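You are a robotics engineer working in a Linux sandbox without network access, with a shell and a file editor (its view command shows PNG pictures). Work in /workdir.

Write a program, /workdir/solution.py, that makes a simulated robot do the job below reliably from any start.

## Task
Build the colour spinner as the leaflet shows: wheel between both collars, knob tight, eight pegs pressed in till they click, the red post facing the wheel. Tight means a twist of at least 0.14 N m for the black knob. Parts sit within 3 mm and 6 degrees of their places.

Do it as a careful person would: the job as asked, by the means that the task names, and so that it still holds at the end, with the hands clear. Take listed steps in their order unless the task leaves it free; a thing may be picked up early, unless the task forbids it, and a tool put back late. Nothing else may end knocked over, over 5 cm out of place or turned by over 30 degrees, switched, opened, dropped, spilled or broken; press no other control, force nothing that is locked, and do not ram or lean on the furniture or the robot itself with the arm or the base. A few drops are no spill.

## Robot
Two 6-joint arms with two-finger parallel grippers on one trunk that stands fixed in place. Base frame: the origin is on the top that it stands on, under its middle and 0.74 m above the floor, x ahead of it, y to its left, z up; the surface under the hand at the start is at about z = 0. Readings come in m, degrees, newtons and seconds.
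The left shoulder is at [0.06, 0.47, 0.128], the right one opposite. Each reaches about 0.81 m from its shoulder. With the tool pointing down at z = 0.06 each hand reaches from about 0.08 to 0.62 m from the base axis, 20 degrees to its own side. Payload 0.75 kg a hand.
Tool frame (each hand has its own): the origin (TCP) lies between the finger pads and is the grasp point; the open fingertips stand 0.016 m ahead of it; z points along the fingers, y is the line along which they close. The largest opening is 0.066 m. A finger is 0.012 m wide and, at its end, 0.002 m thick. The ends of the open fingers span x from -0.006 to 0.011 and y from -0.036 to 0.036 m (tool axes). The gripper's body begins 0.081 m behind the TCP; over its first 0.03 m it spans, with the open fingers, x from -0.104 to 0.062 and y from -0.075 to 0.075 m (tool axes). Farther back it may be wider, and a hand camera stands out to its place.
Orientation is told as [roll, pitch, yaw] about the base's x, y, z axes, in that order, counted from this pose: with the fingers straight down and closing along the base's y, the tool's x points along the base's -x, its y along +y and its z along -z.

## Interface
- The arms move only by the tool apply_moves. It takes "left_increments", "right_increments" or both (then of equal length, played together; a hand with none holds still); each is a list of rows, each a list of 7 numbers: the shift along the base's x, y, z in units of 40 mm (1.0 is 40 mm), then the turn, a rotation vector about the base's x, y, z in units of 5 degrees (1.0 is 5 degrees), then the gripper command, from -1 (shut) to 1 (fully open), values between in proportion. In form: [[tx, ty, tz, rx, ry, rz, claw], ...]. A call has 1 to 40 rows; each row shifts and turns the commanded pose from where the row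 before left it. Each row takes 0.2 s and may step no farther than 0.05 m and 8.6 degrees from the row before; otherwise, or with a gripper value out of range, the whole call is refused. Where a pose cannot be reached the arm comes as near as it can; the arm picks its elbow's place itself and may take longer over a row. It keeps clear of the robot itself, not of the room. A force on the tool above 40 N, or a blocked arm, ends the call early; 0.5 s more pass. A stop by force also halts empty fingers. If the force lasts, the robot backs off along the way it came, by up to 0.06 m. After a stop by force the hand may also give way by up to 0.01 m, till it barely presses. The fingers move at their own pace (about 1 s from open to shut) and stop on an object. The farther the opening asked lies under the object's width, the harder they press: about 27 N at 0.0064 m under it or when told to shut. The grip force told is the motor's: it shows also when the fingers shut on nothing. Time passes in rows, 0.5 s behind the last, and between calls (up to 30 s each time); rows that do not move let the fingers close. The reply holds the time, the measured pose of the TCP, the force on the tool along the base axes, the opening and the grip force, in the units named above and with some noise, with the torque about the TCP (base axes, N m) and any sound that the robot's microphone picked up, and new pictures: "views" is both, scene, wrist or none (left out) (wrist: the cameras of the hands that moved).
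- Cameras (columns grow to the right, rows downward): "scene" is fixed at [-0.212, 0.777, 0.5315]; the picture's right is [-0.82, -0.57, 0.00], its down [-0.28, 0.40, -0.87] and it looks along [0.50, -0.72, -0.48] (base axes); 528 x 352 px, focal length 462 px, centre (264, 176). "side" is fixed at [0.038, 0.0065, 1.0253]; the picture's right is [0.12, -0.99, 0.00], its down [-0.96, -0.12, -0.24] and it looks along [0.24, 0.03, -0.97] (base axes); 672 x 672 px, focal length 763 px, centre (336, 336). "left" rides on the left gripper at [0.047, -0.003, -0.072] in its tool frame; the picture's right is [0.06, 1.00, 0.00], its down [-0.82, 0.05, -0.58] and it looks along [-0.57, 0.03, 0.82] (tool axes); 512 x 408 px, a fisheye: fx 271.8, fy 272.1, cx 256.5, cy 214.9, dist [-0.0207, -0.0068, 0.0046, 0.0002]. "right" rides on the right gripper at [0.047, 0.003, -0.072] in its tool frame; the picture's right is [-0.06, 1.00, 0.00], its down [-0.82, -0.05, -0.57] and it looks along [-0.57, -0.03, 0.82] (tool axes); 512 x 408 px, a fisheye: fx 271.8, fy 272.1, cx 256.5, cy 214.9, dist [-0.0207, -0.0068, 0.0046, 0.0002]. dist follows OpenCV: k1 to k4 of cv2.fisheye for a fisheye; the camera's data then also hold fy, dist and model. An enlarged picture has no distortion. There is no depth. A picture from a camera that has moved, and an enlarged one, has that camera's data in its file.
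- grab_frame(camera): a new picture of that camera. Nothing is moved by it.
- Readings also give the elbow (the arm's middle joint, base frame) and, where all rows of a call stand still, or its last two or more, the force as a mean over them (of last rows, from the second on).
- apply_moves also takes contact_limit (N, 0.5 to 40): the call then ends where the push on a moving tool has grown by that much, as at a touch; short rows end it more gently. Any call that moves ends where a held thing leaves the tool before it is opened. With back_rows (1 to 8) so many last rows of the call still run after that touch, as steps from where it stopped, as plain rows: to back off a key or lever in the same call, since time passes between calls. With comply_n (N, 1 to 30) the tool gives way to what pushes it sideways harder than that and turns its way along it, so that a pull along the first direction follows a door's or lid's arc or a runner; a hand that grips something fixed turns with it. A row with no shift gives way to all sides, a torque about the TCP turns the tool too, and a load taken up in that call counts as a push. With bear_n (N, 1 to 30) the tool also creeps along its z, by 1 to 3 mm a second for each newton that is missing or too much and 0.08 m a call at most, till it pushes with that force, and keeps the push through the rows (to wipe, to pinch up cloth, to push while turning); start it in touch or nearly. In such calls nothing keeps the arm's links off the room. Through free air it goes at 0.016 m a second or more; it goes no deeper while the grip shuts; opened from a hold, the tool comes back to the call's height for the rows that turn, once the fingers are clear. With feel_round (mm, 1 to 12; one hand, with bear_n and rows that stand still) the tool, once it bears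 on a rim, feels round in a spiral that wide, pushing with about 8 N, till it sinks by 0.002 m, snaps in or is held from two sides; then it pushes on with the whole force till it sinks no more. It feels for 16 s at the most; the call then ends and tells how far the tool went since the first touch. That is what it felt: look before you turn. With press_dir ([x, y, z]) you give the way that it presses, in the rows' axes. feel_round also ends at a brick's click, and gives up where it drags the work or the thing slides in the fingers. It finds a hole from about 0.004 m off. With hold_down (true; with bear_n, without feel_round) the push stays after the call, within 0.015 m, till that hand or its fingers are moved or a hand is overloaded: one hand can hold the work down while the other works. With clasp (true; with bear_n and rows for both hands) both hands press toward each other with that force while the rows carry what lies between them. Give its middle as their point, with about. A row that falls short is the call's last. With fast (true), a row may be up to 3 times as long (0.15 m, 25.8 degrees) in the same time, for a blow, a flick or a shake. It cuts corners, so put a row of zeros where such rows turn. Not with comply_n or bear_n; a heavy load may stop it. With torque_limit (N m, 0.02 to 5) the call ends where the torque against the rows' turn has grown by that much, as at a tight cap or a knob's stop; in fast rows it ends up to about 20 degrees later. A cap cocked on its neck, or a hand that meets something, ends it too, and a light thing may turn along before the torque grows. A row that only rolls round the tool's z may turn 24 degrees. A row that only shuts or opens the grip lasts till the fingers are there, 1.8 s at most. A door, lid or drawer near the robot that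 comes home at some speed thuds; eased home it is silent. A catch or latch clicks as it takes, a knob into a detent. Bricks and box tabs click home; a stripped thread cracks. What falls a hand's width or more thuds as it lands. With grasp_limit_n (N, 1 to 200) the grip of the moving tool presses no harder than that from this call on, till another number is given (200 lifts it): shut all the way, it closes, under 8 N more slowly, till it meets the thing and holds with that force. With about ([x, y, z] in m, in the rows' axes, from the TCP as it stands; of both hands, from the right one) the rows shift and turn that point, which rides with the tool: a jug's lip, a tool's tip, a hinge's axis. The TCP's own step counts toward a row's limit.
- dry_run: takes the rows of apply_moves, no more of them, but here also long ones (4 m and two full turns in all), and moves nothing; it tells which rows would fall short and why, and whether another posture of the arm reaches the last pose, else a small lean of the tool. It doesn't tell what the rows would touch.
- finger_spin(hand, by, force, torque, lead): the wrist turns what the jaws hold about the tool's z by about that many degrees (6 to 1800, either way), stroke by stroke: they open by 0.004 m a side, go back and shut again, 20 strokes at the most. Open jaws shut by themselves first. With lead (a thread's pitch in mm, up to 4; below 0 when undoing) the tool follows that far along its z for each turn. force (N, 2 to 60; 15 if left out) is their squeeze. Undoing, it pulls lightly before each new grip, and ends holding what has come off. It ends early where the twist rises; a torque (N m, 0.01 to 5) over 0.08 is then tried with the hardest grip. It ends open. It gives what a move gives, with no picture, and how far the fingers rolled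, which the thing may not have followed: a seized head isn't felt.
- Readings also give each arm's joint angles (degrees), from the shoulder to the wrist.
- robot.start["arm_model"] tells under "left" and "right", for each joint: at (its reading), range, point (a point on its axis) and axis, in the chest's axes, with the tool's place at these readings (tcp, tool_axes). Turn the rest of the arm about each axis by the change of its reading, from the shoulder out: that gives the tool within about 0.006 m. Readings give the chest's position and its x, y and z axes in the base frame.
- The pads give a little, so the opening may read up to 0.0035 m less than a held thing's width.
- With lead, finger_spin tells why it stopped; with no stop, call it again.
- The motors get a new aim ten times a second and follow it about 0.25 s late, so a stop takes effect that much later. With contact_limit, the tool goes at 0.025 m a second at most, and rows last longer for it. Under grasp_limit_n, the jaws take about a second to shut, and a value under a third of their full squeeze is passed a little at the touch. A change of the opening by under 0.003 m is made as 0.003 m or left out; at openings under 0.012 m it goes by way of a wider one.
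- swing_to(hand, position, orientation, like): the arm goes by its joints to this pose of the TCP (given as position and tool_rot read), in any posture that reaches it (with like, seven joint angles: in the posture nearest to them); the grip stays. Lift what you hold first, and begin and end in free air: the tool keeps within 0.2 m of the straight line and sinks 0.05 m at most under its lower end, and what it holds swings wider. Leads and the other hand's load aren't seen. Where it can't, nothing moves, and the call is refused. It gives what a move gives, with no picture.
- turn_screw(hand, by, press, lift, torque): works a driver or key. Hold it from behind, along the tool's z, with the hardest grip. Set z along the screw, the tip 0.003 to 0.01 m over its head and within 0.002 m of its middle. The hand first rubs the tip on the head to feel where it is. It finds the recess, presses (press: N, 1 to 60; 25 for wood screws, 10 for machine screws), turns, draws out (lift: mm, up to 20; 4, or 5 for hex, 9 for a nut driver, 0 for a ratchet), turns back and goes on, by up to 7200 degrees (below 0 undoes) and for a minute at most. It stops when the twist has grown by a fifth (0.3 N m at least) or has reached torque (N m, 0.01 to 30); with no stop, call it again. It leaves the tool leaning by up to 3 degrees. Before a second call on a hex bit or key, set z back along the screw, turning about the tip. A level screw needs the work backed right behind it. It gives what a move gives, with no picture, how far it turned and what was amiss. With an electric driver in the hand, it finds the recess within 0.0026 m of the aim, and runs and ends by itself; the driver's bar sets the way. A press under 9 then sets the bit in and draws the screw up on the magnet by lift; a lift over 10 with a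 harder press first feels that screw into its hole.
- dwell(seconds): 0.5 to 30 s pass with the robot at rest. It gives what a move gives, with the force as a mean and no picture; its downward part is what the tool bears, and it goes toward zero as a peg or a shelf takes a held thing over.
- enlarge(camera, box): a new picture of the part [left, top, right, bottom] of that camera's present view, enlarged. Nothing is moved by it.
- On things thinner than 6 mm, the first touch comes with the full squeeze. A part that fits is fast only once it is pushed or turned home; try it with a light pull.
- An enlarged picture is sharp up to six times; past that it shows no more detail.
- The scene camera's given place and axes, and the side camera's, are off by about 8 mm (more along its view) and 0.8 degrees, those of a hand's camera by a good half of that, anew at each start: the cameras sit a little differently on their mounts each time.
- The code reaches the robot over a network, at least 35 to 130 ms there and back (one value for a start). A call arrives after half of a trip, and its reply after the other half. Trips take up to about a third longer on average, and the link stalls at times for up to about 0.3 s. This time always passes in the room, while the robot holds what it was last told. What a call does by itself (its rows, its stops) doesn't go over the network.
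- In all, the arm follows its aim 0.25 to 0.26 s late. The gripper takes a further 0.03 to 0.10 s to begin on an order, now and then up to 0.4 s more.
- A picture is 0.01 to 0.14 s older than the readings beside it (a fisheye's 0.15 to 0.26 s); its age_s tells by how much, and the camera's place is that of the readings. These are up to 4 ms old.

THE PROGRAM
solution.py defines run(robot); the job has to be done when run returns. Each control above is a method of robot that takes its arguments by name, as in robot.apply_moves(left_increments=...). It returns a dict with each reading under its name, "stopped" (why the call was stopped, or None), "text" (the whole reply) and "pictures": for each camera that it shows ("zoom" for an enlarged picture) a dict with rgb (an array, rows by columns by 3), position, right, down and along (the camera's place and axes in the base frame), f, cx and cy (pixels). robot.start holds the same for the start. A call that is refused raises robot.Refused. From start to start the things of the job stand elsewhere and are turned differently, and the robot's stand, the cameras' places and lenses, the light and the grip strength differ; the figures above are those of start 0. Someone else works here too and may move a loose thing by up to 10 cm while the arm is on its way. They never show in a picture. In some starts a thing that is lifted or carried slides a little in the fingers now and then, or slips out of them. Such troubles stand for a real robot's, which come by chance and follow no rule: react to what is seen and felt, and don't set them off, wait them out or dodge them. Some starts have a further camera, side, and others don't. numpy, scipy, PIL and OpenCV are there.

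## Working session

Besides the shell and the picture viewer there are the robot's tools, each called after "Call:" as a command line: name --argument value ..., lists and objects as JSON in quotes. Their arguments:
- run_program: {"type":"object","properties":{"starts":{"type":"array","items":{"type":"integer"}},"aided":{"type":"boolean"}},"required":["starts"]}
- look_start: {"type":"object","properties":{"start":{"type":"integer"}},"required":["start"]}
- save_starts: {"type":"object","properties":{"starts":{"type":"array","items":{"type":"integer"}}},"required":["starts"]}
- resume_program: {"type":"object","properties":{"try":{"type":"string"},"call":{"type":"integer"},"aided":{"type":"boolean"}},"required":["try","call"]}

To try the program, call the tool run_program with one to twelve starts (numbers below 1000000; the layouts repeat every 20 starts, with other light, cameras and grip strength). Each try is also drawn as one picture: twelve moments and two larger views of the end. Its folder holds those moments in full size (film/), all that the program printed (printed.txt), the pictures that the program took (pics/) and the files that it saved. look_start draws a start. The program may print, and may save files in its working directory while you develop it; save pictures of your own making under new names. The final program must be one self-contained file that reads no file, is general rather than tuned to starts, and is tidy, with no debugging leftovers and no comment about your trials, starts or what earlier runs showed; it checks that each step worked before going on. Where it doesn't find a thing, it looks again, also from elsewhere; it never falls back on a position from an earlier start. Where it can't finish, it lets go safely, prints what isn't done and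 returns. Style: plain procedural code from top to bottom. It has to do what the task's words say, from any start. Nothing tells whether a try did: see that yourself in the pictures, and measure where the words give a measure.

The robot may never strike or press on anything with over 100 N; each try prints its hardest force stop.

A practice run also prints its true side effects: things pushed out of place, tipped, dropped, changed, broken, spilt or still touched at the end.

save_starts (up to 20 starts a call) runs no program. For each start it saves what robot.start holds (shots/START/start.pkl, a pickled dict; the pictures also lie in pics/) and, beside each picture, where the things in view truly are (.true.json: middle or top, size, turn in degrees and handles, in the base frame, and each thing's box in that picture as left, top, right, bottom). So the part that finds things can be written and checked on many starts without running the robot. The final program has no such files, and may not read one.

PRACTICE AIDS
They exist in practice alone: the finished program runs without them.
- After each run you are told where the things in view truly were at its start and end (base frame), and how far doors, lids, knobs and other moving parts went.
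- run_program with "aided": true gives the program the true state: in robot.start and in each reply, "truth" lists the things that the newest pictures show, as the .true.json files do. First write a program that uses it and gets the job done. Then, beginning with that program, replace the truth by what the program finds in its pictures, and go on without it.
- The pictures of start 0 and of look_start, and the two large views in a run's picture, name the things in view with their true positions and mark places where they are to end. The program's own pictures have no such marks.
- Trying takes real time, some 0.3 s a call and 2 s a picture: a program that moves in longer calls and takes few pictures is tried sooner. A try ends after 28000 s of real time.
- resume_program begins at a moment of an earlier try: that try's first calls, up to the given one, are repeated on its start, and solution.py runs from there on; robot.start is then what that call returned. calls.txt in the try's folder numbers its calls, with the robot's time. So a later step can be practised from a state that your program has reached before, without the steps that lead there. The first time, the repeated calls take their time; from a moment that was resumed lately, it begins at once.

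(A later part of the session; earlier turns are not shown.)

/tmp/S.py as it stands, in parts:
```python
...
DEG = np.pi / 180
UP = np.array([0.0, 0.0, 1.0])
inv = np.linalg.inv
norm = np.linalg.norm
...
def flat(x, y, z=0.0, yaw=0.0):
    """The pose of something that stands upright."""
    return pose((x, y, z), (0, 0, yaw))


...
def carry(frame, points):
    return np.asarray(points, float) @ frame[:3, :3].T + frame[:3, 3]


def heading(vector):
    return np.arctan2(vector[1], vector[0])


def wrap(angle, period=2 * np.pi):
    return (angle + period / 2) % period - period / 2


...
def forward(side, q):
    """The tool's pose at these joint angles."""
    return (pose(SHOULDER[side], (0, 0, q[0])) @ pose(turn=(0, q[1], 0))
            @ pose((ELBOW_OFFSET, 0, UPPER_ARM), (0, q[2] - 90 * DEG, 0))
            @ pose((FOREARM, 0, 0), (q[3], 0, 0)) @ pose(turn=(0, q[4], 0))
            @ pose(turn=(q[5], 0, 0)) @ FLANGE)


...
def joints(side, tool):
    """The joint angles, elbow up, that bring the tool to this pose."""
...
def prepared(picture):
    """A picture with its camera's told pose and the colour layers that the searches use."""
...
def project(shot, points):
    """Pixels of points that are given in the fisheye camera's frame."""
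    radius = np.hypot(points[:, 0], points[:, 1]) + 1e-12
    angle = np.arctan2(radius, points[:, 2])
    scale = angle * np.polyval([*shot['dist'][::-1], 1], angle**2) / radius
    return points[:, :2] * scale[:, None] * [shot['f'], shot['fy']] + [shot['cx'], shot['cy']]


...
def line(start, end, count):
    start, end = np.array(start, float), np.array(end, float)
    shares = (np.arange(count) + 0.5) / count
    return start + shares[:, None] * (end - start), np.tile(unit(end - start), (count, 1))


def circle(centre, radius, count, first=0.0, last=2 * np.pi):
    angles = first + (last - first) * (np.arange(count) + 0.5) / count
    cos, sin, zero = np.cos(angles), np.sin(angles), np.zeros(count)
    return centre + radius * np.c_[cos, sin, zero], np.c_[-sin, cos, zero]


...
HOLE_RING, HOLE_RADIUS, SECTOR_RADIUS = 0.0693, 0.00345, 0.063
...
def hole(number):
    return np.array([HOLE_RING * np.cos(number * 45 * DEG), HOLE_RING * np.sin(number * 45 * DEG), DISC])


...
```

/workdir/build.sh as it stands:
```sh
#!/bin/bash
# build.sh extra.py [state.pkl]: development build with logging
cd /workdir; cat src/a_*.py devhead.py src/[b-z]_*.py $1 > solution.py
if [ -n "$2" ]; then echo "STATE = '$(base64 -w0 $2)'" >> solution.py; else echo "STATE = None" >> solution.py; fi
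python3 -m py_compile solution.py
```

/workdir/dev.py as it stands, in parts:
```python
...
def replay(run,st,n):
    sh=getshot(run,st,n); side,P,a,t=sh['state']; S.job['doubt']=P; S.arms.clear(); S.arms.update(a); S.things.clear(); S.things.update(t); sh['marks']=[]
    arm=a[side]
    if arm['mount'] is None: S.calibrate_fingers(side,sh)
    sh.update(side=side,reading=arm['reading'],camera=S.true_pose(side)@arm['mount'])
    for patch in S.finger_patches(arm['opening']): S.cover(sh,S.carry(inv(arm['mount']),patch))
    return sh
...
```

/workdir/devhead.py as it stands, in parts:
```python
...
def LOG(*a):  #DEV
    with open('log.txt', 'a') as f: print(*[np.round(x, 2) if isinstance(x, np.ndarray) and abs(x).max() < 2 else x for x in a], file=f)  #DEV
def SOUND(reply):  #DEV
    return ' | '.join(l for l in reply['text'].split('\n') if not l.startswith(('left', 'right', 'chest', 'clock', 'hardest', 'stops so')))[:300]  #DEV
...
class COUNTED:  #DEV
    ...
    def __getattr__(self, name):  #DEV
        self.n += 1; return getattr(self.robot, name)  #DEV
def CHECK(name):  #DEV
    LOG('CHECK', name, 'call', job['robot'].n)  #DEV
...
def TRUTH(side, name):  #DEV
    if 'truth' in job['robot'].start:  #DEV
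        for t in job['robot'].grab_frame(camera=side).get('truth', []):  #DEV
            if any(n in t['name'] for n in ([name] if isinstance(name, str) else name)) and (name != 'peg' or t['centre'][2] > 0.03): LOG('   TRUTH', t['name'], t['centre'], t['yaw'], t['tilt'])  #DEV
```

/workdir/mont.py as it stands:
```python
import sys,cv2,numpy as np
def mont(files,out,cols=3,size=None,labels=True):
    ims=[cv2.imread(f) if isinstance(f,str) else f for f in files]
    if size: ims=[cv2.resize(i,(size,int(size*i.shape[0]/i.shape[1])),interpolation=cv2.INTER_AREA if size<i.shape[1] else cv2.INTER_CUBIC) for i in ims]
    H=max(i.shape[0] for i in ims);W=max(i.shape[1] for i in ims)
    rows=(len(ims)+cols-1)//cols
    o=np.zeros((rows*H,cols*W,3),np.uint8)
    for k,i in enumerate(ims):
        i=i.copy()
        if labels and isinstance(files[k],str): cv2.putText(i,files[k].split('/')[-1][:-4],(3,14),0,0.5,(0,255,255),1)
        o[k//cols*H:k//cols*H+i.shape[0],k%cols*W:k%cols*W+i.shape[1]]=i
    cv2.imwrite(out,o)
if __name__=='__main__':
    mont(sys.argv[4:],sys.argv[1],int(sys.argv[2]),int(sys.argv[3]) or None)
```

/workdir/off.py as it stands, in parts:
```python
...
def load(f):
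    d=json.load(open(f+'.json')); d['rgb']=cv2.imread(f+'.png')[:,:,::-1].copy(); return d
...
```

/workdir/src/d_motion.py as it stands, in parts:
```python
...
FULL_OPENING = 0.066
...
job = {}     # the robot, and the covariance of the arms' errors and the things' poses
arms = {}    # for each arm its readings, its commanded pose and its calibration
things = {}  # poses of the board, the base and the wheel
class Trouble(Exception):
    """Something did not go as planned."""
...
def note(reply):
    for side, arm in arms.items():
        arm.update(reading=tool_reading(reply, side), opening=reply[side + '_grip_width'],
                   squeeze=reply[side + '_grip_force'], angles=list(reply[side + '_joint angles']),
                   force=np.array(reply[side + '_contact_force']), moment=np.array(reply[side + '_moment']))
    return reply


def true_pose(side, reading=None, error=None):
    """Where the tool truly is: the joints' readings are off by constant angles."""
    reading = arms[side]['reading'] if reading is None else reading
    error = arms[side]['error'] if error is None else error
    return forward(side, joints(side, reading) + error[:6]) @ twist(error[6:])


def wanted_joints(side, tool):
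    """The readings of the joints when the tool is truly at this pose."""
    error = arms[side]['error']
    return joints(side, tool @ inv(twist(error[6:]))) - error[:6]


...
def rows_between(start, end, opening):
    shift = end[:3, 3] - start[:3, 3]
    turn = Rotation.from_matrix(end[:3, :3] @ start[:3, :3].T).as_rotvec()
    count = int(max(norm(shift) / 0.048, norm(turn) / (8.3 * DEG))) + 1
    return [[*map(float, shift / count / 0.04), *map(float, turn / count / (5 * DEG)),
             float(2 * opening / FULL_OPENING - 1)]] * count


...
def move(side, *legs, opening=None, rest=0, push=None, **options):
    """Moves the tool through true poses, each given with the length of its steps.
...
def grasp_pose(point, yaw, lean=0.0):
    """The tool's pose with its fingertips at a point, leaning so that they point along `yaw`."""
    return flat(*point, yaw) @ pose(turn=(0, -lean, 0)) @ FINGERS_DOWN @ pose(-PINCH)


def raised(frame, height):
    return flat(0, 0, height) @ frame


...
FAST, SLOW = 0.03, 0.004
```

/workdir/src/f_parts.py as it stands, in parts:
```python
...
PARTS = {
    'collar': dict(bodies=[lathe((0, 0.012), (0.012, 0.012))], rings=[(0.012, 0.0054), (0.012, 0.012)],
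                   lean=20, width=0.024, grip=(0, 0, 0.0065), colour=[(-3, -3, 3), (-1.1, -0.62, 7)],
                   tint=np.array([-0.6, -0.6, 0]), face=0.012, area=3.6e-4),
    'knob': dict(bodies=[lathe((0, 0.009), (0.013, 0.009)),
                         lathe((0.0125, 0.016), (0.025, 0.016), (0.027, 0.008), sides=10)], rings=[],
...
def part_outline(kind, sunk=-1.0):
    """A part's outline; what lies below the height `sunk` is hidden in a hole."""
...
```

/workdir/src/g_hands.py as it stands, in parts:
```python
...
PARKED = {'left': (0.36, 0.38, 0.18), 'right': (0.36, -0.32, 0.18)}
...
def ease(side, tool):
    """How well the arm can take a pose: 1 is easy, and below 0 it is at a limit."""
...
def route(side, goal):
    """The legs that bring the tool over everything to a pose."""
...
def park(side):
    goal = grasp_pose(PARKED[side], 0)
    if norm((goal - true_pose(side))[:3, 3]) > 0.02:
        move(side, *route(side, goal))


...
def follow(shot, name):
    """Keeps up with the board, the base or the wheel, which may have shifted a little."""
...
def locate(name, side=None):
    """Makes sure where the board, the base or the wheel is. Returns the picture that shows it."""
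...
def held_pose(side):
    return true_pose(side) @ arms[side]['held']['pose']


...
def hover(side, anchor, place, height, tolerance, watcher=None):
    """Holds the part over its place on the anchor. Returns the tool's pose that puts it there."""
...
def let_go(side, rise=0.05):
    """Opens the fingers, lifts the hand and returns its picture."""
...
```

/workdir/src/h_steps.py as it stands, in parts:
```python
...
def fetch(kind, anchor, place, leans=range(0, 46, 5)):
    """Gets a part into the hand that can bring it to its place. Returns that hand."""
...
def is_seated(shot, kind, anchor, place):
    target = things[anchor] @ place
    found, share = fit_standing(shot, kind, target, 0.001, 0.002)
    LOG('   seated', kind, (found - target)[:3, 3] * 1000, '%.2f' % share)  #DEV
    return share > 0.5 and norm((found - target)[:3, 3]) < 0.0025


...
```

```bash
cd /workdir; grep -E "TRIAL|TRUTH" runs/015_start9/log.txt | cut -c1-150 | paste - - ; grep -nE "nudge|TRIAL|held|see" runs/015_start9/log.txt | sed -n '12,62p' | cut -c1-190
```

```text
TRIAL 0.0 0.0 left [ 0.5 -0.2] at [-0.4  0.1  7.1] [-1.06, -2.09, 1.19] 	   TRUTH white peg [0.32, 0.072, 0.058] -32.0 2
TRIAL 0.75 0.0 left [-0.9 -2.1] at [-1.3  0.9  8.2] [-0.84, -2.05, 1.94] 	   TRUTH white peg [0.323, 0.072, 0.059] -32.0 3
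TRIAL -0.75 0.0 left [2.  1.2] at [ 0.1 -1.9  8.6] [-1.62, -2.75, 1.59] 	   TRUTH white peg [0.328, 0.072, 0.059] -32.0 3
TRIAL 0.0 0.75 left [-0.6 -0.9] at [-1.8  1.3  7.3] [-0.67, -3.18, 5.0] 	   TRUTH white peg [0.325, 0.072, 0.058] -32.0 3
TRIAL 0.0 -0.75 left [4.5 3.7] at [ 6.1 -5.4  6.8] [-1.09, -1.9, 4.14] 	   TRUTH white peg [0.324, 0.076, 0.058] -32.0 3
TRIAL 1.5 0.0 left [ 0.3 -0.9] at [ 0.3 -0.6  5.3] [-0.13, -2.07, 5.24] 	   TRUTH white peg [0.318, 0.073, 0.057] -33.0 7
TRIAL -1.5 0.0 left [-0.1 -0.5] at [-1.6 -0.   5.4] [-0.53, -1.95, 4.96] 	   TRUTH white peg [0.317, 0.073, 0.057] -32.0 5
TRIAL 0.0 1.5 left [-0.3  0.5] at [3.2 0.9 6.6] [-0.28, -2.11, 7.56] 	   TRUTH white peg [0.317, 0.076, 0.058] -33.0 4
TRIAL 0.0 -1.5 left [ 0.8 -2.7] at [-1.2 -0.6  6.6] [-0.83, -2.63, 4.93] 	   TRUTH white peg [0.317, 0.072, 0.058] -33.0 4
TRIAL 0.75 0.75 left [-0.4  0.4] at [2.9 0.6 6.2] [-0.14, -2.11, 7.03] 	   TRUTH white peg [0.315, 0.075, 0.058] -33.0 4
TRIAL -0.75 -0.75 left [-1.3  0.4] at [0.  0.3 6.4] [-0.67, -2.17, 4.8] 	   TRUTH white peg [0.315, 0.073, 0.059] -33.0 4
TRIAL 0.75 -0.75 left [ 1.4 -1.6] at [-1.2 -1.8  6.4] [-2.05, -4.89, 5.07] 	   TRUTH white peg [0.312, 0.072, 0.058] -33.0 5
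TRIAL -0.75 0.75 left [-1.   2.3] at [ 2.  -0.2  6.7] [-1.73, -4.64, 4.68] 	   TRUTH white peg [0.316, 0.075, 0.058] -33.0 4
TRIAL 0.0 0.0 left [-0.1 -0.1] at [-0.  -0.6  5.3] [-1.39, -3.55, 4.96] 	   TRUTH white peg [0.315, 0.073, 0.057] -33.0 7
38:  nudge [ 0.   0.   0.  -0.1 -0.3  0. ] got [-0.1 -0.1  0.4 -0.2 -0.8  0.1] part [324.   66.8  53.2] F [0.8 1.5 1.4] 
39:  nudge [ 0.  -0.   0.   0.6  0.   0. ] got [-0.1 -0.   0.1  0.4 -0.1  0.1] part [323.6  66.9  52.9] F [0.8 0.8 1.5] 
42:see wheel 0.69 51 [ 0.1 -0.5 -0.3] [0.2 0.1 1.2] at [326.6 136.3  35.2] -47.5 err [ 0.2  0.  -0.2 -2.2  0.9 -1.5]
43:   held peg 0.90 [-0.  -0.1  0. ] [ 0.1  0.1 -0. ] in tool [ 4.  -0.1 18.9] world [323.5  66.8  52.8] [1.6 1.2]
44:  nudge [ 0.  -0.   0.   0.1 -0.1  0. ] got [-0.  -0.   0.1  0.2 -0.  -0.1] part [323.3  66.8  52.8] F [ 0.8 -1.6  0.5] 
45:  nudge [ 0.  -0.   0.  -0.  -0.1  0. ] got [ 0.  0. -0. -0.  0.  0.] part [323.2  66.9  52.8] F [-0.1 -0.5  1.2] 
46:  nudge [ 0.  -0.   0.  -0.1 -0.1  0. ] got [ 0.   0.  -0.  -0.3 -0.1  0.1] part [324.3  66.8  52.6] F [ 0.1 -0.1  1. ] 
47:  nudge [ 0.  -0.   0.   0.2  0.1  0. ] got [-0.  -0.   0.   0.4  0.1 -0. ] part [323.1  66.9  52.6] F [-0.4 -1.   1. ] 
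48:  nudge [ 0.  -0.   0.  -0.1 -0.1  0. ] got [-0.1 -0.   0.1 -0.1 -0.3  0.1] part [324.4  66.9  52.7] F [ 0.3 -1.3  1.7] 
49:  nudge [ 0.  -0.   0.   0.3  0.1  0. ] got [-0.1 -0.   0.   0.6  0.2 -0.2] part [323.3  66.7  52.5] F [ 0.6 -1.1  0. ] 
52:see wheel 0.64 48 [ 0.2 -0.  -0.3] [ 0.   0.1 -0.6] at [326.6 136.2  35. ] -48.1 err [ 0.2  0.  -0.2 -2.2  0.9 -1.5]
53:   held peg 0.97 [-0.1 -0.   0.1] [ 0.1 -0.2 -0. ] in tool [ 4.1 -0.1 18.8] world [323.2  66.5  52.6] [2.1 0.7]
54:  nudge [ 0.   0.2  0.   0.  -0.   0. ] got [-0.   0.  -0.1  0.   0.  -0. ] part [323.5  66.5  52.5] F [ 0.6 -0.6  2.7] 
55:  nudge [0.  0.2 0.  0.  0.  0. ] got [0.  0.  0.  0.2 0.1 0. ] part [322.6  66.6  52.3] F [-0.7 -2.2  1.7] 
56:TRIAL 0.0 0.0 left [ 0.5 -0.2] at [-0.4  0.1  7.1] [-1.06, -2.09, 1.19] 
58:  nudge [ 0.  -0.8  0.   0.   0.   0. ] got [ 0.  -0.6 -0.1 -0.   0.3 -0.1] part [322.5  66.7  59.2] F [ 1.6  3.8 -0.3] 
59:  nudge [ 0.   0.3  0.  -0.  -0.   0. ] got [ 0.   0.1 -0.1 -0.1 -0.2  0.1] part [323.2  67.4  59.3] F [-0.3 -0.2  1.7] 
60:  nudge [ 0.   0.   0.   0.  -0.3  0. ] got [ 0.   0.4  0.  -0.2 -0.6  0.2] part [324.1  68.8  56.1] F [0.7 0.5 1.1] 
61:  nudge [0.  0.  0.  0.1 0.3 0. ] got [-0.  -0.1  0.1  0.   0.5 -0. ] part [323.3  66.9  55.5] F [ 0.3  0.6 -0.1] 
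62:  nudge [ 0.   0.   0.   0.1 -0.3  0. ] got [ 0.   0.   0.   0.3 -0.2 -0.2] part [322.6  68.1  55.6] F [-0.3 -0.9  0.3] 
63:  nudge [ 0.   0.   0.  -0.2 -0.1  0. ] got [ 0.   0.   0.2 -0.4 -0.6 -0. ] part [324.2  68.6  54.8] F [1.1 0.4 1.1] 
64:  nudge [0.  0.  0.  0.1 0.3 0. ] got [-0.  -0.   0.1  0.2  0.5 -0. ] part [322.8  66.8  53.7] F [0.3 0.2 0.1] 
65:  nudge [ 0.   0.   0.   0.  -0.3  0. ] got [ 0.  -0.   0.   0.1 -0.  -0.1] part [322.3  67.   53.7] F [-0.8 -2.4 -0.4] 
68:see wheel 0.79 62 [-0.6  0.4  0.4] [ 0.2 -0.   2.1] at [326.6 136.9  35.2] -45.9 err [ 0.2  0.  -0.2 -2.2  0.9 -1.5]
69:   held peg 0.79 [-0.4 -0.1  0.3] [-0.2  0.6 -0. ] in tool [ 4.3 -0.2 18.4] world [322.2  66.8  54.1] [2.2 1. ]
70:  nudge [ 0.   0.   0.  -0.7 -0.9  0. ] got [ 0.   0.   0.  -0.8 -0.8  0.1] part [325.9  68.   54.7] F [-1.4 -2.1 -0.2] 
71:  nudge [ 0.   0.   0.   0.1 -0.1  0. ] got [ 0.   0.  -0.   0.1  0.   0.1] part [325.4  68.3  54.8] F [-1.9 -2.   0. ] 
72:  nudge [ 0.   0.   0.  -0.1 -0.1  0. ] got [ 0.   0.1 -0.1 -0.1 -0.4 -0.2] part [326.4  69.7  55.1] F [ 0.2 -0.1  0. ] 
73:  nudge [ 0.   0.   0.  -0.   0.4  0. ] got [ 0.  -0.   0.1 -0.3  0.5  0.1] part [326.3  67.4  54.5] F [-0.7  0.4  0.6] 
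74:  nudge [ 0.   0.   0.   0.3 -0.1  0. ] got [ 0.   0.  -0.2  0.6 -0.2 -0. ] part [325.2  69.6  55.7] F [ 0.8 -0.5 -0.1] 
75:  nudge [ 0.   0.   0.  -0.3  0.2  0. ] got [ 0.   0.  -0.  -0.4  0.5  0.1] part [325.5  67.5  54.8] F [ 0.  -1.8 -1.1] 
78:see wheel 0.67 54 [-0.2  0.1  0.1] [-0.1 -0.1  1.1] at [326.5 137.1  35.3] -44.8 err [ 0.2  0.  -0.2 -2.2  0.9 -1.5]
79:   held peg 0.69 [-0.4  0.1  0.2] [-0.2  0.3  0. ] in tool [ 4.6 -0.1 18. ] world [325.3  67.2  55. ] [1.1 1.4]
80:  nudge [ 0.   0.5  0.  -0.  -0.   0. ] got [-0.   0.1 -0.   0.   0.1 -0. ] part [325.1  66.7  53.9] F [-1.2 -4.   0. ] 
81:  nudge [0.  0.2 0.  0.  0.  0. ] got [ 0.   0.1 -0.1 -0.  -0.   0. ] part [325.2  67.   53.5] F [ 0.1 -2.6  2.1] 
82:TRIAL 0.75 0.0 left [-0.9 -2.1] at [-1.3  0.9  8.2] [-0.84, -2.05, 1.94] 
84:  nudge [ 0.  -0.7  0.   0.   0.   0. ] got [ 0.  -0.5  0.1 -0.1  0.  -0. ] part [325.4  67.2  57.9] F [ 1.5  3.8 -0.7] 
85:  nudge [ 0.   0.2  0.  -0.  -0.   0. ] got [-0.   0.1  0.2  0.  -0.1 -0. ] part [325.2  66.2  54.9] F [-0.9 -3.6  1. ] 
86:  nudge [ 0.   0.   0.  -0.2 -0.4  0. ] got [ 0.   0.1 -0.1 -0.1 -0.8  0. ] part [327.   68.9  55.8] F [-1.2 -1.1  0.4] 
87:  nudge [ 0.   0.   0.  -0.1  0.5  0. ] got [ 0.  -0.1  0.1 -0.2  0.7  0.1] part [325.9  65.9  54.7] F [-1.2 -2.2  0.3] 
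88:  nudge [ 0.   0.   0.   0.1 -0.4  0. ] got [-0.   0.3 -0.6  0.3 -0.6 -0.1] part [327.2  70.1  55.5] F [0.7 1.3 0.5] 
89:  nudge [ 0.   0.   0.  -0.2  0.8  0. ] got [ 0.   0.1 -0.1 -0.4  1.   0.1] part [326.6  66.5  54.2] F [0.7 1.9 0.7] 
90:  nudge [ 0.   0.   0.   0.2 -0.1  0. ] got [ 0.  -0.1  0.3  0.1 -0.5  0. ] part [326.6  67.2  54. ] F [0.7 0.5 1. ] 
91:  nudge [0.  0.  0.  0.1 0.1 0. ] got [ 0.  -0.1  0.1  0.2  0.2  0. ] part [325.3  66.4  53.7] F [0.3 0.1 1.1] 
94:see wheel 0.57 45 [ 0.4 -0.5 -0.2] [0.2 0.1 4.9] at [326.4 136.6  35.2] -39.9 err [ 0.2  0.  -0.2 -2.2  0.9 -1.5]
95:   held peg 0.79 [-0.  -0.1  0. ] [-0.2  0.3 -0. ] in tool [ 4.6 -0.2 18. ] world [325.2  66.5  53.6] [1.1 2.1]
96:  nudge [ 0.   0.   0.  -1.8 -1.   0. ] got [-0.   0.  -0.1 -1.6 -0.7 -0.1] part [331.4  66.5  54.6] F [-1.6 -2.2 -0.3] 
97:  nudge [ 0.   0.   0.  -0.2 -0.2  0. ] got [-0.   0.1 -0.1 -0.3 -0.5 -0.1] part [333.3  68.3  55.4] F [ 0.  -0.3  0.8] 
98:  nudge [0.  0.  0.  0.1 0.5 0. ] got [ 0.  -0.   0.3  0.1  0.4  0.1] part [331.8  66.2  53.7] F [0.7 0.9 1.2] 
99:  nudge [ 0.   0.   0.  -0.  -0.2  0. ] got [-0.   0.1 -0.1  0.3  0.2 -0.1] part [330.9  66.6  53.7] F [-0.3 -2.1  0.9] 
100:  nudge [ 0.   0.   0.  -0.3 -0.2  0. ] got [-0.  -0.   0.  -0.8 -0.5 -0. ] part [334.3  66.8  54.6] F [-1.6 -0.2  1.1] 
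```

```bash
cd /workdir; cat > t21.py <<'E'
from dev import *
I=[]
for n in (0,5):
    z,told,mount,reading,held,target,tp=pickle.load(open(f'runs/015_start9/zoom{n}.pkl','rb'))
    p=z['zoom']; print({k:(v if k!='rgb' else v.shape) for k,v in p.items()})
    im=p['rgb'][:,:,::-1].copy()
    zt=np.eye(4); zt[:3,:3]=np.array([p['right'],p['down'],p['along']]).T; zt[:3,3]=p['position']
    cam=tp@mount@inv(told)@zt
    def pr(P):
        c=carry(inv(cam),P); return c[:,:2]/c[:,2:]*p['f']+[p['cx'],p['cy']]
    pts=np.vstack([carry(tp@held['pose'],part_outline('peg')(inv(inv(cam)@tp@held['pose'])[:3,3])[0]),carry(target,circle((0,0,0),HOLE_RADIUS,24)[0])])
    im=(255*(im/255.)**.7).astype(np.uint8)
    for u in pr(pts): cv2.circle(im,tuple(int(round(c)) for c in u),1,(0,0,255),-1)
    I.append(im)
mont(I,'v/a.png',2,700)
E
python3 t21.py
```

```text
{'position': array([0.29, 0.01, 0.12]), 'right': array([-0.85,  0.52,  0.09]), 'down': array([0.37, 0.46, 0.81]), 'along': array([ 0.38,  0.72, -0.58]), 'f': 1483.8, 'cx': 252.9, 'cy': 455.0, 'age_s': 0.242, 'rgb': (512, 512, 3)}
{'position': array([0.29, 0.01, 0.13]), 'right': array([-0.85,  0.52,  0.1 ]), 'down': array([0.37, 0.44, 0.82]), 'along': array([ 0.38,  0.73, -0.57]), 'f': 1483.8, 'cx': 247.1, 'cy': 455.4, 'age_s': 0.214, 'rgb': (512, 512, 3)}
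```

View /workdir/v/a.png

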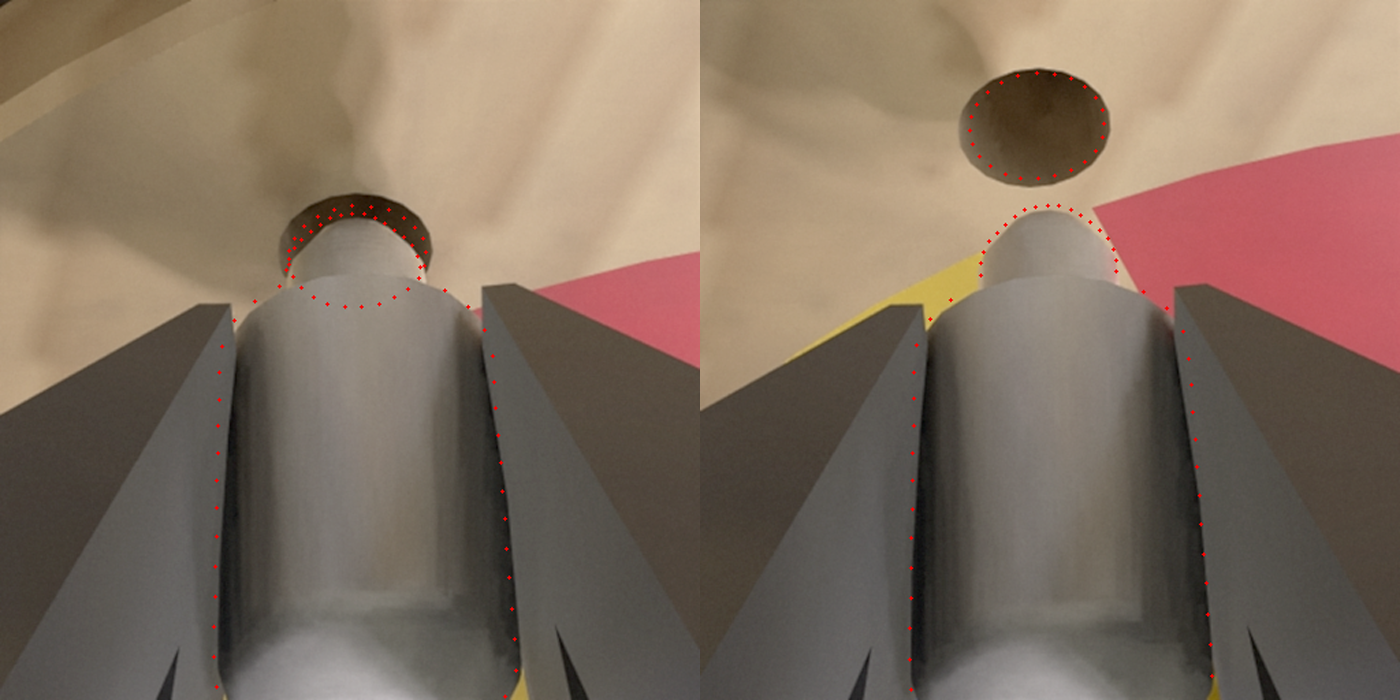

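```bash
cd /workdir; cat > x7.py <<'E'
def raw(side, dq, rest=0, rows=1):
    arm = arms[side]; aims = joints(side, arm['command']); R = []
    for k in range(1, rows + 1):
        command = forward(side, aims + np.array(dq) * DEG * k / rows); R += rows_between(arm['command'], command, arm['asked']); arm['command'] = command
    r = note(job['robot'].apply_moves(**{side + '_increments': R + rows_between(command, command, arm['asked']) * rest}))
    DATA.append((tag[0], r['clock'], joints(side, arm['command']), arm['reading'], arm['angles'], arm['force'], arm['moment']))
DATA = []; tag = ['']
def add_peg():
    side = 'right'; park('left')
    goal = grasp_pose((0.33, 0.07, 0.08), 62 * DEG, 20 * DEG)
    move(side, *route(side, raised(goal, 0.03)), (goal, SLOW), opening=0)
    tag[0] = 'dwell'
    for k in range(8): raw(side, [0] * 6, rest=k)
    for j, step, n in ((4, 0.08, 8), (3, 0.08, 8), (1, 0.12, 14), (2, 0.15, 12), (0, 0.08, 12)):
        tag[0] = j
        for sign in (-1, 1, -1, 1):
            for k in range(n): raw(side, np.eye(6)[j] * step * sign)
    pickle.dump(DATA, open('data.pkl', 'wb'))
    raise Trouble('end')
E
./build.sh x7.py runs/014_start9/state191.pkl
```

```text
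(no output)
```

Call:
resume_program --try "014_start9" --call 191 --aided false

```text
start 9: the program ran to its end; ended at 626 s after 226 calls; force stops 0; side effects: none; picture: runs/016_start9/film.png
truly, at the start (base frame, m): spindle base middle [0.312, 0.131, 0.046], turned 173.0 degrees; brass collar middle [0.34, -0.103, 0.02], turned -90.0 degrees; colour wheel middle [0.341, 0.408, 0.022], turned -96.0 degrees; brass collar middle [0.34, -0.157, 0.02], turned -90.0 degrees; red marker post middle [0.358, -0.046, 0.045], turned -180.0 degrees; black knob middle [0.321, -0.224, 0.028], turned -63.0 degrees; white peg middle [0.28, -0.065, 0.02], turned -90.0 degrees; white peg middle [0.28, -0.11, 0.02], turned -90.0 degrees; white peg middle [0.28, -0.155, 0.02], turned -90.0 degrees; white peg middle [0.28, -0.2, 0.02], turned -90.0 degrees; white peg middle [0.232, -0.065, 0.02], turned -90.0 degrees; white peg middle [0.232, -0.11, 0.02], turned -90.0 degrees; white peg middle [0.232, -0.155, 0.02], turned -90.0 degrees; white peg middle [0.232, -0.2, 0.02], turned -90.0 degrees; peg board middle [0.29, -0.133, 0.007], turned -90.0 degrees; colour spinner leaflet middle [0.574, 0.249, 0.133], turned -91.0 degrees
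truly, at the end (base frame, m): spindle base middle [0.309, 0.143, 0.046], turned 171.0 degrees; brass collar middle [0.324, 0.141, 0.074], turned -137.0 degrees; colour wheel middle [0.323, 0.141, 0.052], turned -138.0 degrees; red marker post middle [0.358, -0.046, 0.045], turned -180.0 degrees; black knob middle [0.323, 0.14, 0.095], turned 26.0 degrees; white peg middle [0.28, -0.065, 0.02], turned -90.0 degrees; white peg middle [0.28, -0.11, 0.02], turned -90.0 degrees; white peg middle [0.28, -0.155, 0.02], turned -90.0 degrees; white peg middle [0.28, -0.2, 0.02], turned -90.0 degrees; white peg middle [0.232, -0.065, 0.02], turned -90.0 degrees; white peg middle [0.232, -0.11, 0.02], turned -90.0 degrees; white peg middle [0.232, -0.155, 0.02], turned -90.0 degrees; white peg middle [0.232, -0.2, 0.02], turned -90.0 degrees; wheel tray middle [0.341, 0.408, 0.007], turned -96.0 degrees; peg board middle [0.29, -0.133, 0.007], turned -90.0 degrees; colour spinner leaflet middle [0.574, 0.249, 0.133], turned -91.0 degrees
trouble 6 end
```

```bash
cd /workdir; cat > plot.py <<'E'
import numpy as np,cv2
def plot(series,w=640,h=330,title=''):
    im=np.full((h,w,3),255,np.uint8); X=np.concatenate([s[0] for s in series]); Y=np.concatenate([s[1] for s in series])
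    x0,x1,y0,y1=X.min(),X.max()+1e-9,Y.min(),Y.max()+1e-9
    f=lambda x,y:(int(45+(x-x0)/(x1-x0)*(w-55)),int(h-22-(y-y0)/(y1-y0)*(h-45)))
    for t in np.linspace(0,1,5):
        y=y0+t*(y1-y0); cv2.line(im,f(x0,y),f(x1,y),(220,220,220)); cv2.putText(im,'%.2f'%y,(0,f(x0,y)[1]+4),0,.38,(0,0,0))
        x=x0+t*(x1-x0); cv2.line(im,f(x,y0),f(x,y1),(220,220,220)); cv2.putText(im,'%.2f'%x,(f(x,y0)[0]-15,h-6),0,.38,(0,0,0))
    for s,c in zip(series,[(0,0,255),(0,150,0),(255,0,0),(0,150,255),(200,0,200),(150,150,0),(0,0,0)]*3):
        P=[f(x,y) for x,y in zip(*s[:2])]
        if len(s)<3:
            for a,b in zip(P,P[1:]): cv2.line(im,a,b,c,1,cv2.LINE_AA)
        for a in P: cv2.circle(im,a,2,c,-1)
    cv2.putText(im,title,(50,14),0,.5,(0,0,0)); return im
E
cat > t22.py <<'E'
from dev import *
from plot import plot
D=pickle.load(open('runs/016_start9/data.pkl','rb')); I=[]
for tag in ('dwell',4,3,1,2,0):
    d=[x for x in D if x[0]==tag]; C=np.array([x[2] for x in d])/DEG; A=np.array([x[4] for x in d])[:,[0,1,3,4,5,6]]; Q=np.array([joints('right',x[3]) for x in d])/DEG
    P=np.array([x[3][:3,3] for x in d])*1000
    if tag=='dwell': print(P, A, Q); I.append(plot([(np.array([x[1] for x in d]),P[:,k]-P[0,k]) for k in range(3)],title='dwell')); continue
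    n=np.arange(len(d)); I.append(plot([(n,C[:,tag]-C[0,tag])]+[(n,A[:,tag]-A[0,tag])]+[(n,A[:,k]-A[0,k]) for k in range(6) if k!=tag],title=str(tag)))
mont(I,'v/a.png',2,640)
E
python3 t22.py
```

```text
[[324.8  73.6  96.1]
 [324.8  73.4  95.9]
 [324.7  73.3  95.6]
 [324.6  73.3  95. ]
 [324.6  73.2  94.6]
 [324.6  73.   94.4]
 [324.5  72.9  94. ]
 [324.3  73.   93.2]] [[63.5 39.6 57.8  1.8 62.2  3. ]
 [63.5 39.6 57.8  1.8 62.2  3. ]
 [63.5 39.6 57.8  1.8 62.1  3. ]
 [63.5 39.6 57.8  1.8 62.1  3. ]
 [63.5 39.6 57.9  1.8 62.1  3. ]
 [63.5 39.7 57.9  1.8 62.1  3. ]
 [63.5 39.7 57.9  1.8 62.1  3. ]
 [63.5 39.7 58.   1.8 62.1  3. ]] [[63.51 39.57 57.76  1.77 62.12  3.03]
 [63.5  39.53 57.87  1.77 62.05  3.02]
 [63.51 39.59 57.81  1.78 62.16  3.02]
 [63.52 39.59 57.91  1.77 62.05  3.03]
 [63.51 39.59 58.    1.78 61.97  3.02]
 [63.5  39.63 57.95  1.79 62.09  3.01]
 [63.5  39.6  58.06  1.79 61.99  3.01]
 [63.52 39.71 58.    1.79 62.05  3.04]]
```

View /workdir/v/a.png

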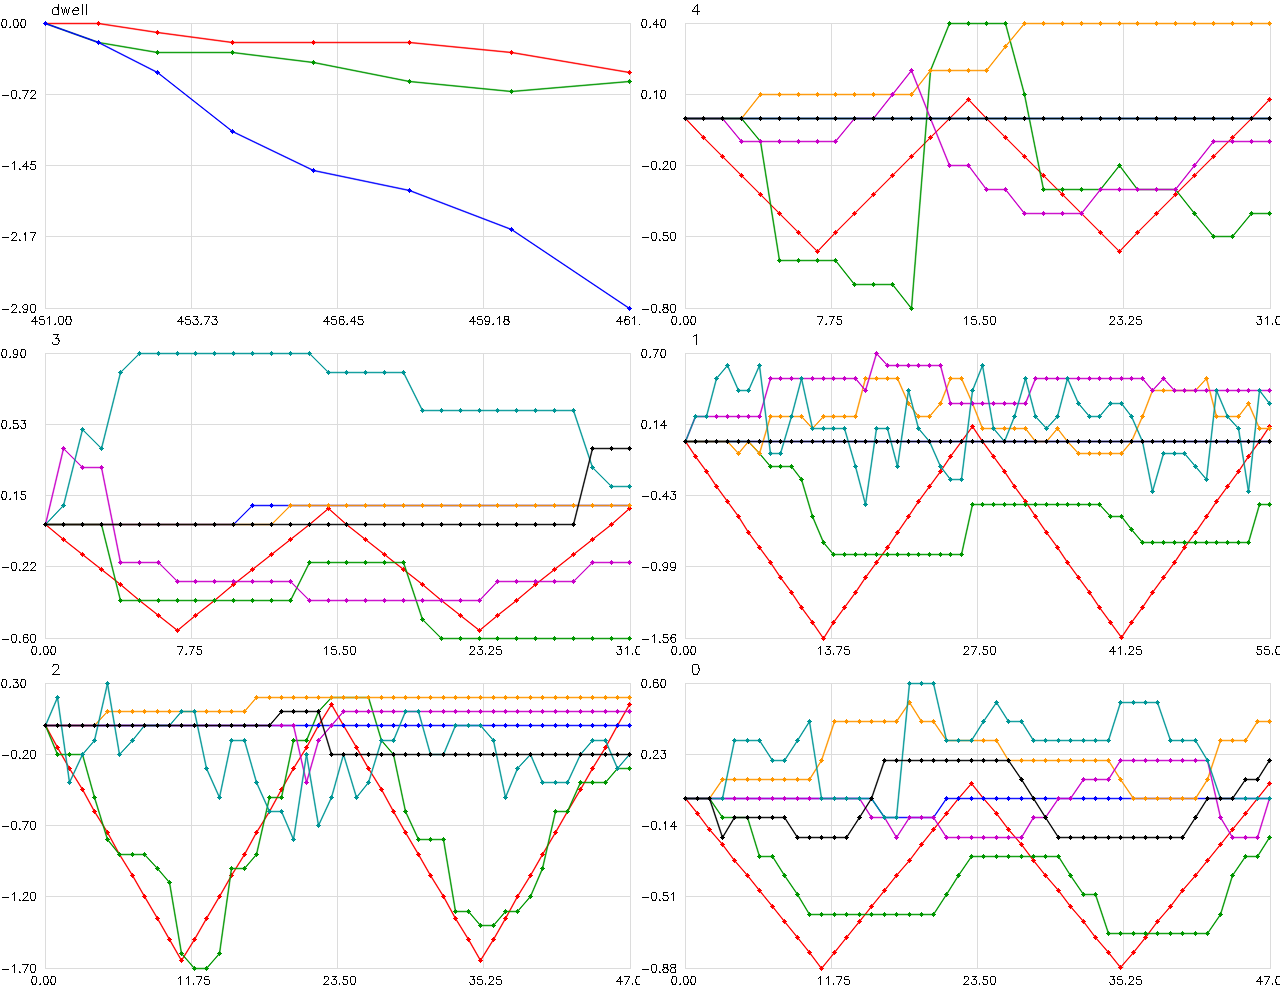

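```bash
cd /workdir; python3 - <<'E'
p='devhead.py'; s=open(p).read()
s=s.replace('''        self.n += 1; return getattr(self.robot, name)  #DEV
''','''        self.n += 1  #DEV
        def call(**k):  #DEV
            r = getattr(self.robot, name)(**k)  #DEV
            with open('replies.pkl', 'ab') as f: pickle.dump((self.n, name, {a: b for a, b in k.items() if 'incre' not in a}, {s: (a['command'], a['aim_known'], a['way']) for s, a in arms.items()}, {a: b for a, b in r.items() if a != 'pictures'}), f)  #DEV
            return r  #DEV
        return call  #DEV
''')
open(p,'w').write(s)
E
cat > x8.py <<'E'
PARTS['peg']['grip'] = (0, 0, 0.005)
def add_peg():
    locate('wheel', 'right')
    want = {6: -95, 7: -50, 8: -140}[job['step']]
    k = min(range(8), key=lambda k: abs(wrap(heading(carry(things['wheel'], hole(k)) - things['wheel'][:3, 3]) - want * DEG))); place = flat(*hole(k))
    side = fetch('peg', 'wheel', place); arm = arms[side]
    t = (things['wheel'] @ place)[:3, 3]
    move('left', *route('left', grasp_pose((t[0] - 0.11, t[1] + 0.035, 0.075), -20 * DEG, 40 * DEG)), opening=FULL_OPENING)
    goal = hover(side, 'wheel', place, 0.013, 0.0007)
    c = project(prepared(job['robot'].grab_frame(camera='left')['pictures']['left']), carry(inv(true_pose('left') @ arms['left']['mount']), t[None] + 0.008 * UP))[0]
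    for n, h in enumerate((10, 8, 6, 4, 2, 0, -2, -4, -6, -8, -10)):
        r = move(side, (raised(goal, h / 1000), SLOW), push=0, rest=2)
        m = carry(flat(0, 0, 0, -arm['held']['way']['end']), held_pose(side)[:3, 3] - (things['wheel'] @ place)[:3, 3]) * 1000
        z = job['robot'].enlarge(camera='left', box=[int(c[0] - 42), int(c[1] - 42), int(c[0] + 42), int(c[1] + 42)]); cv2.imwrite('z%d_%02d.png' % (job['step'], n), z['pictures']['zoom']['rgb'][:, :, ::-1])
        LOG('TRIAL', h, 'at', m, carry(flat(0, 0, 0, -arm['held']['way']['end']), r[side + '_mean force']), SOUND(r), [(t['centre'], t['tilt'], t['yaw']) for t in z.get('truth', []) if t['name'] in ('colour wheel', 'white peg') and norm(np.array(t['centre']) - held_pose(side)[:3, 3]) < (0.02 if 'peg' in t['name'] else 0.1)])
        if 'snap' in r['text']: break
    move(side, (raised(goal, 0.002), SLOW), push=0, rest=2)
    job['pegs'].append(k)
    shot = let_go(side); follow(shot, 'wheel'); is_seated(shot, 'peg', 'wheel', place); TRUTH(side, 'peg'); move('left', *route('left', grasp_pose(PARKED['left'], 0)))
def add_post(): pass
E
./build.sh x8.py runs/014_start9/state191.pkl
```

```text
(no output)
```

Call:
resume_program --try "014_start9" --call 191 --aided true

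```text
start 9: the program ran to its end; ended at 467 s after 8 calls; force stops 0; side effects: spin peg is still touched; picture: runs/017_start9/film.png
truly, at the start (base frame, m): spindle base middle [0.312, 0.131, 0.046], turned 173.0 degrees; brass collar middle [0.34, -0.103, 0.02], turned -90.0 degrees; colour wheel middle [0.341, 0.408, 0.022], turned -96.0 degrees; brass collar middle [0.34, -0.157, 0.02], turned -90.0 degrees; red marker post middle [0.358, -0.046, 0.045], turned -180.0 degrees; black knob middle [0.321, -0.224, 0.028], turned -63.0 degrees; white peg middle [0.28, -0.065, 0.02], turned -90.0 degrees; white peg middle [0.28, -0.11, 0.02], turned -90.0 degrees; white peg middle [0.28, -0.155, 0.02], turned -90.0 degrees; white peg middle [0.28, -0.2, 0.02], turned -90.0 degrees; white peg middle [0.232, -0.065, 0.02], turned -90.0 degrees; white peg middle [0.232, -0.11, 0.02], turned -90.0 degrees; white peg middle [0.232, -0.155, 0.02], turned -90.0 degrees; white peg middle [0.232, -0.2, 0.02], turned -90.0 degrees; peg board middle [0.29, -0.133, 0.007], turned -90.0 degrees; colour spinner leaflet middle [0.574, 0.249, 0.133], turned -91.0 degrees
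truly, at the end (base frame, m): spindle base middle [0.309, 0.143, 0.046], turned 171.0 degrees; brass collar middle [0.324, 0.141, 0.074], turned -137.0 degrees; colour wheel middle [0.323, 0.141, 0.052], turned -138.0 degrees; red marker post middle [0.357, -0.046, 0.045], turned -180.0 degrees; black knob middle [0.323, 0.14, 0.095], turned 26.0 degrees; white peg middle [0.28, -0.066, 0.02], turned -90.0 degrees; white peg middle [0.28, -0.111, 0.02], turned -90.0 degrees; white peg middle [0.28, -0.156, 0.02], turned -90.0 degrees; white peg middle [0.281, -0.2, 0.052], turned -90.0 degrees; white peg middle [0.232, -0.066, 0.02], turned -90.0 degrees; white peg middle [0.232, -0.111, 0.02], turned -90.0 degrees; white peg middle [0.232, -0.156, 0.02], turned -90.0 degrees; white peg middle [0.232, -0.201, 0.02], turned -90.0 degrees; peg board middle [0.29, -0.134, 0.007], turned -90.0 degrees; wheel tray middle [0.341, 0.408, 0.007], turned -96.0 degrees; colour spinner leaflet middle [0.574, 0.249, 0.133], turned -91.0 degrees
trouble 6 the left arm fell short
```

```bash
cd /workdir; grep -A14 SHORT runs/017_start9/log.txt | cut -c1-250 | head -30; cat > t23.py <<'E'
from dev import *
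replay(14,9,19)
for x,y,z,yaw,lean in [(0.215,0.1,0.075,-20,40),(0.215,0.13,0.075,-35,40),(0.23,0.14,0.085,-40,35),(0.24,0.12,0.085,-35,30)]:
    t=grasp_pose((x,y,z),yaw*DEG,lean*DEG); print(ease('left',t),wanted_joints('left',t)/DEG)
E
python3 t23.py
```

```text
SHORT clock: 467.0
left_position: [0.2445, 0.173, 0.1492]
left_tool_rot: [9.4, -32.5, -13.0]
left_contact_force: [0.1, -0.4, 0.8]
left_moment: [0.05, 0.04, -0.04]
left_grip_width: 0.0655
left_grip_force: 0.1
left_joint angles: [76.4, -4.2, 0.0, 117.1, -36.8, 65.9, 81.1]
left_elbow: [0.0689, 0.4339, 0.432]
left hand out of reach, approached as far as the arm can: row 9 (row 9: the arm would meet the robot's body; short by 0.013 m and 3.0 degrees)
right_position: [0.2749, -0.2015, 0.0638]
right_tool_rot: [2.8, -18.4, 1.8]
right_contact_force: [0.4, -0.1, -2.1]
right_moment: [0.01, -0.04, -0.01]
right_grip_width: 0.0115
-3.217548338714118 [ -85.05    4.81  122.24   53.33   49.24 -100.9 ]
-1.6919727908703204 [-80.47  -4.97 134.46  57.07  35.3  -89.95]
0.7312575548564343 [-72.9   -8.06 132.84  38.99  32.41 -62.79]
0.8838266050334448 [-71.95  -1.98 123.72  30.86  39.37 -58.53]
```

```bash
cd /workdir; sed -i 's/grasp_pose((t\[0\] - 0.11, t\[1\] + 0.035, 0.075), -20 \* DEG, 40 \* DEG)/grasp_pose((0.235, 0.15, 0.075), -42 * DEG, 33 * DEG)/; s/8: -140}/8: -95}/' x8.py; sed -i 's/^    want = /    if job["step"] == 8: raise Trouble("end")\n    want = /' x8.py; ./build.sh x8.py runs/014_start9/state191.pkl
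```

```text
(no output)
```

Call:
resume_program --try "014_start9" --call 191 --aided true

```text
start 9: the program ran to its end; ended at 559 s after 77 calls; force stops 0; side effects: none; picture: runs/018_start9/film.png
truly, at the start (base frame, m): spindle base middle [0.312, 0.131, 0.046], turned 173.0 degrees; brass collar middle [0.34, -0.103, 0.02], turned -90.0 degrees; colour wheel middle [0.341, 0.408, 0.022], turned -96.0 degrees; brass collar middle [0.34, -0.157, 0.02], turned -90.0 degrees; red marker post middle [0.358, -0.046, 0.045], turned -180.0 degrees; black knob middle [0.321, -0.224, 0.028], turned -63.0 degrees; white peg middle [0.28, -0.065, 0.02], turned -90.0 degrees; white peg middle [0.28, -0.11, 0.02], turned -90.0 degrees; white peg middle [0.28, -0.155, 0.02], turned -90.0 degrees; white peg middle [0.28, -0.2, 0.02], turned -90.0 degrees; white peg middle [0.232, -0.065, 0.02], turned -90.0 degrees; white peg middle [0.232, -0.11, 0.02], turned -90.0 degrees; white peg middle [0.232, -0.155, 0.02], turned -90.0 degrees; white peg middle [0.232, -0.2, 0.02], turned -90.0 degrees; peg board middle [0.29, -0.133, 0.007], turned -90.0 degrees; colour spinner leaflet middle [0.574, 0.249, 0.133], turned -91.0 degrees
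truly, at the end (base frame, m): spindle base middle [0.309, 0.143, 0.046], turned 171.0 degrees; brass collar middle [0.323, 0.141, 0.074], turned -132.0 degrees; colour wheel middle [0.323, 0.141, 0.052], turned -130.0 degrees; red marker post middle [0.358, -0.047, 0.045], turned -180.0 degrees; black knob middle [0.323, 0.14, 0.095], turned 26.0 degrees; white peg middle [0.28, -0.066, 0.02], turned -90.0 degrees; white peg middle [0.28, -0.111, 0.02], turned -90.0 degrees; white peg middle [0.374, 0.097, 0.057], turned 21.0 degrees; white peg middle [0.364, -0.003, 0.007], turned 17.0 degrees; white peg middle [0.232, -0.066, 0.02], turned -90.0 degrees; white peg middle [0.232, -0.111, 0.02], turned -90.0 degrees; white peg middle [0.232, -0.156, 0.02], turned -90.0 degrees; white peg middle [0.232, -0.201, 0.02], turned -90.0 degrees; wheel tray middle [0.341, 0.408, 0.007], turned -96.0 degrees; peg board middle [0.29, -0.134, 0.007], turned -90.0 degrees; colour spinner leaflet middle [0.574, 0.249, 0.133], turned -91.0 degrees
trouble 8 end
```

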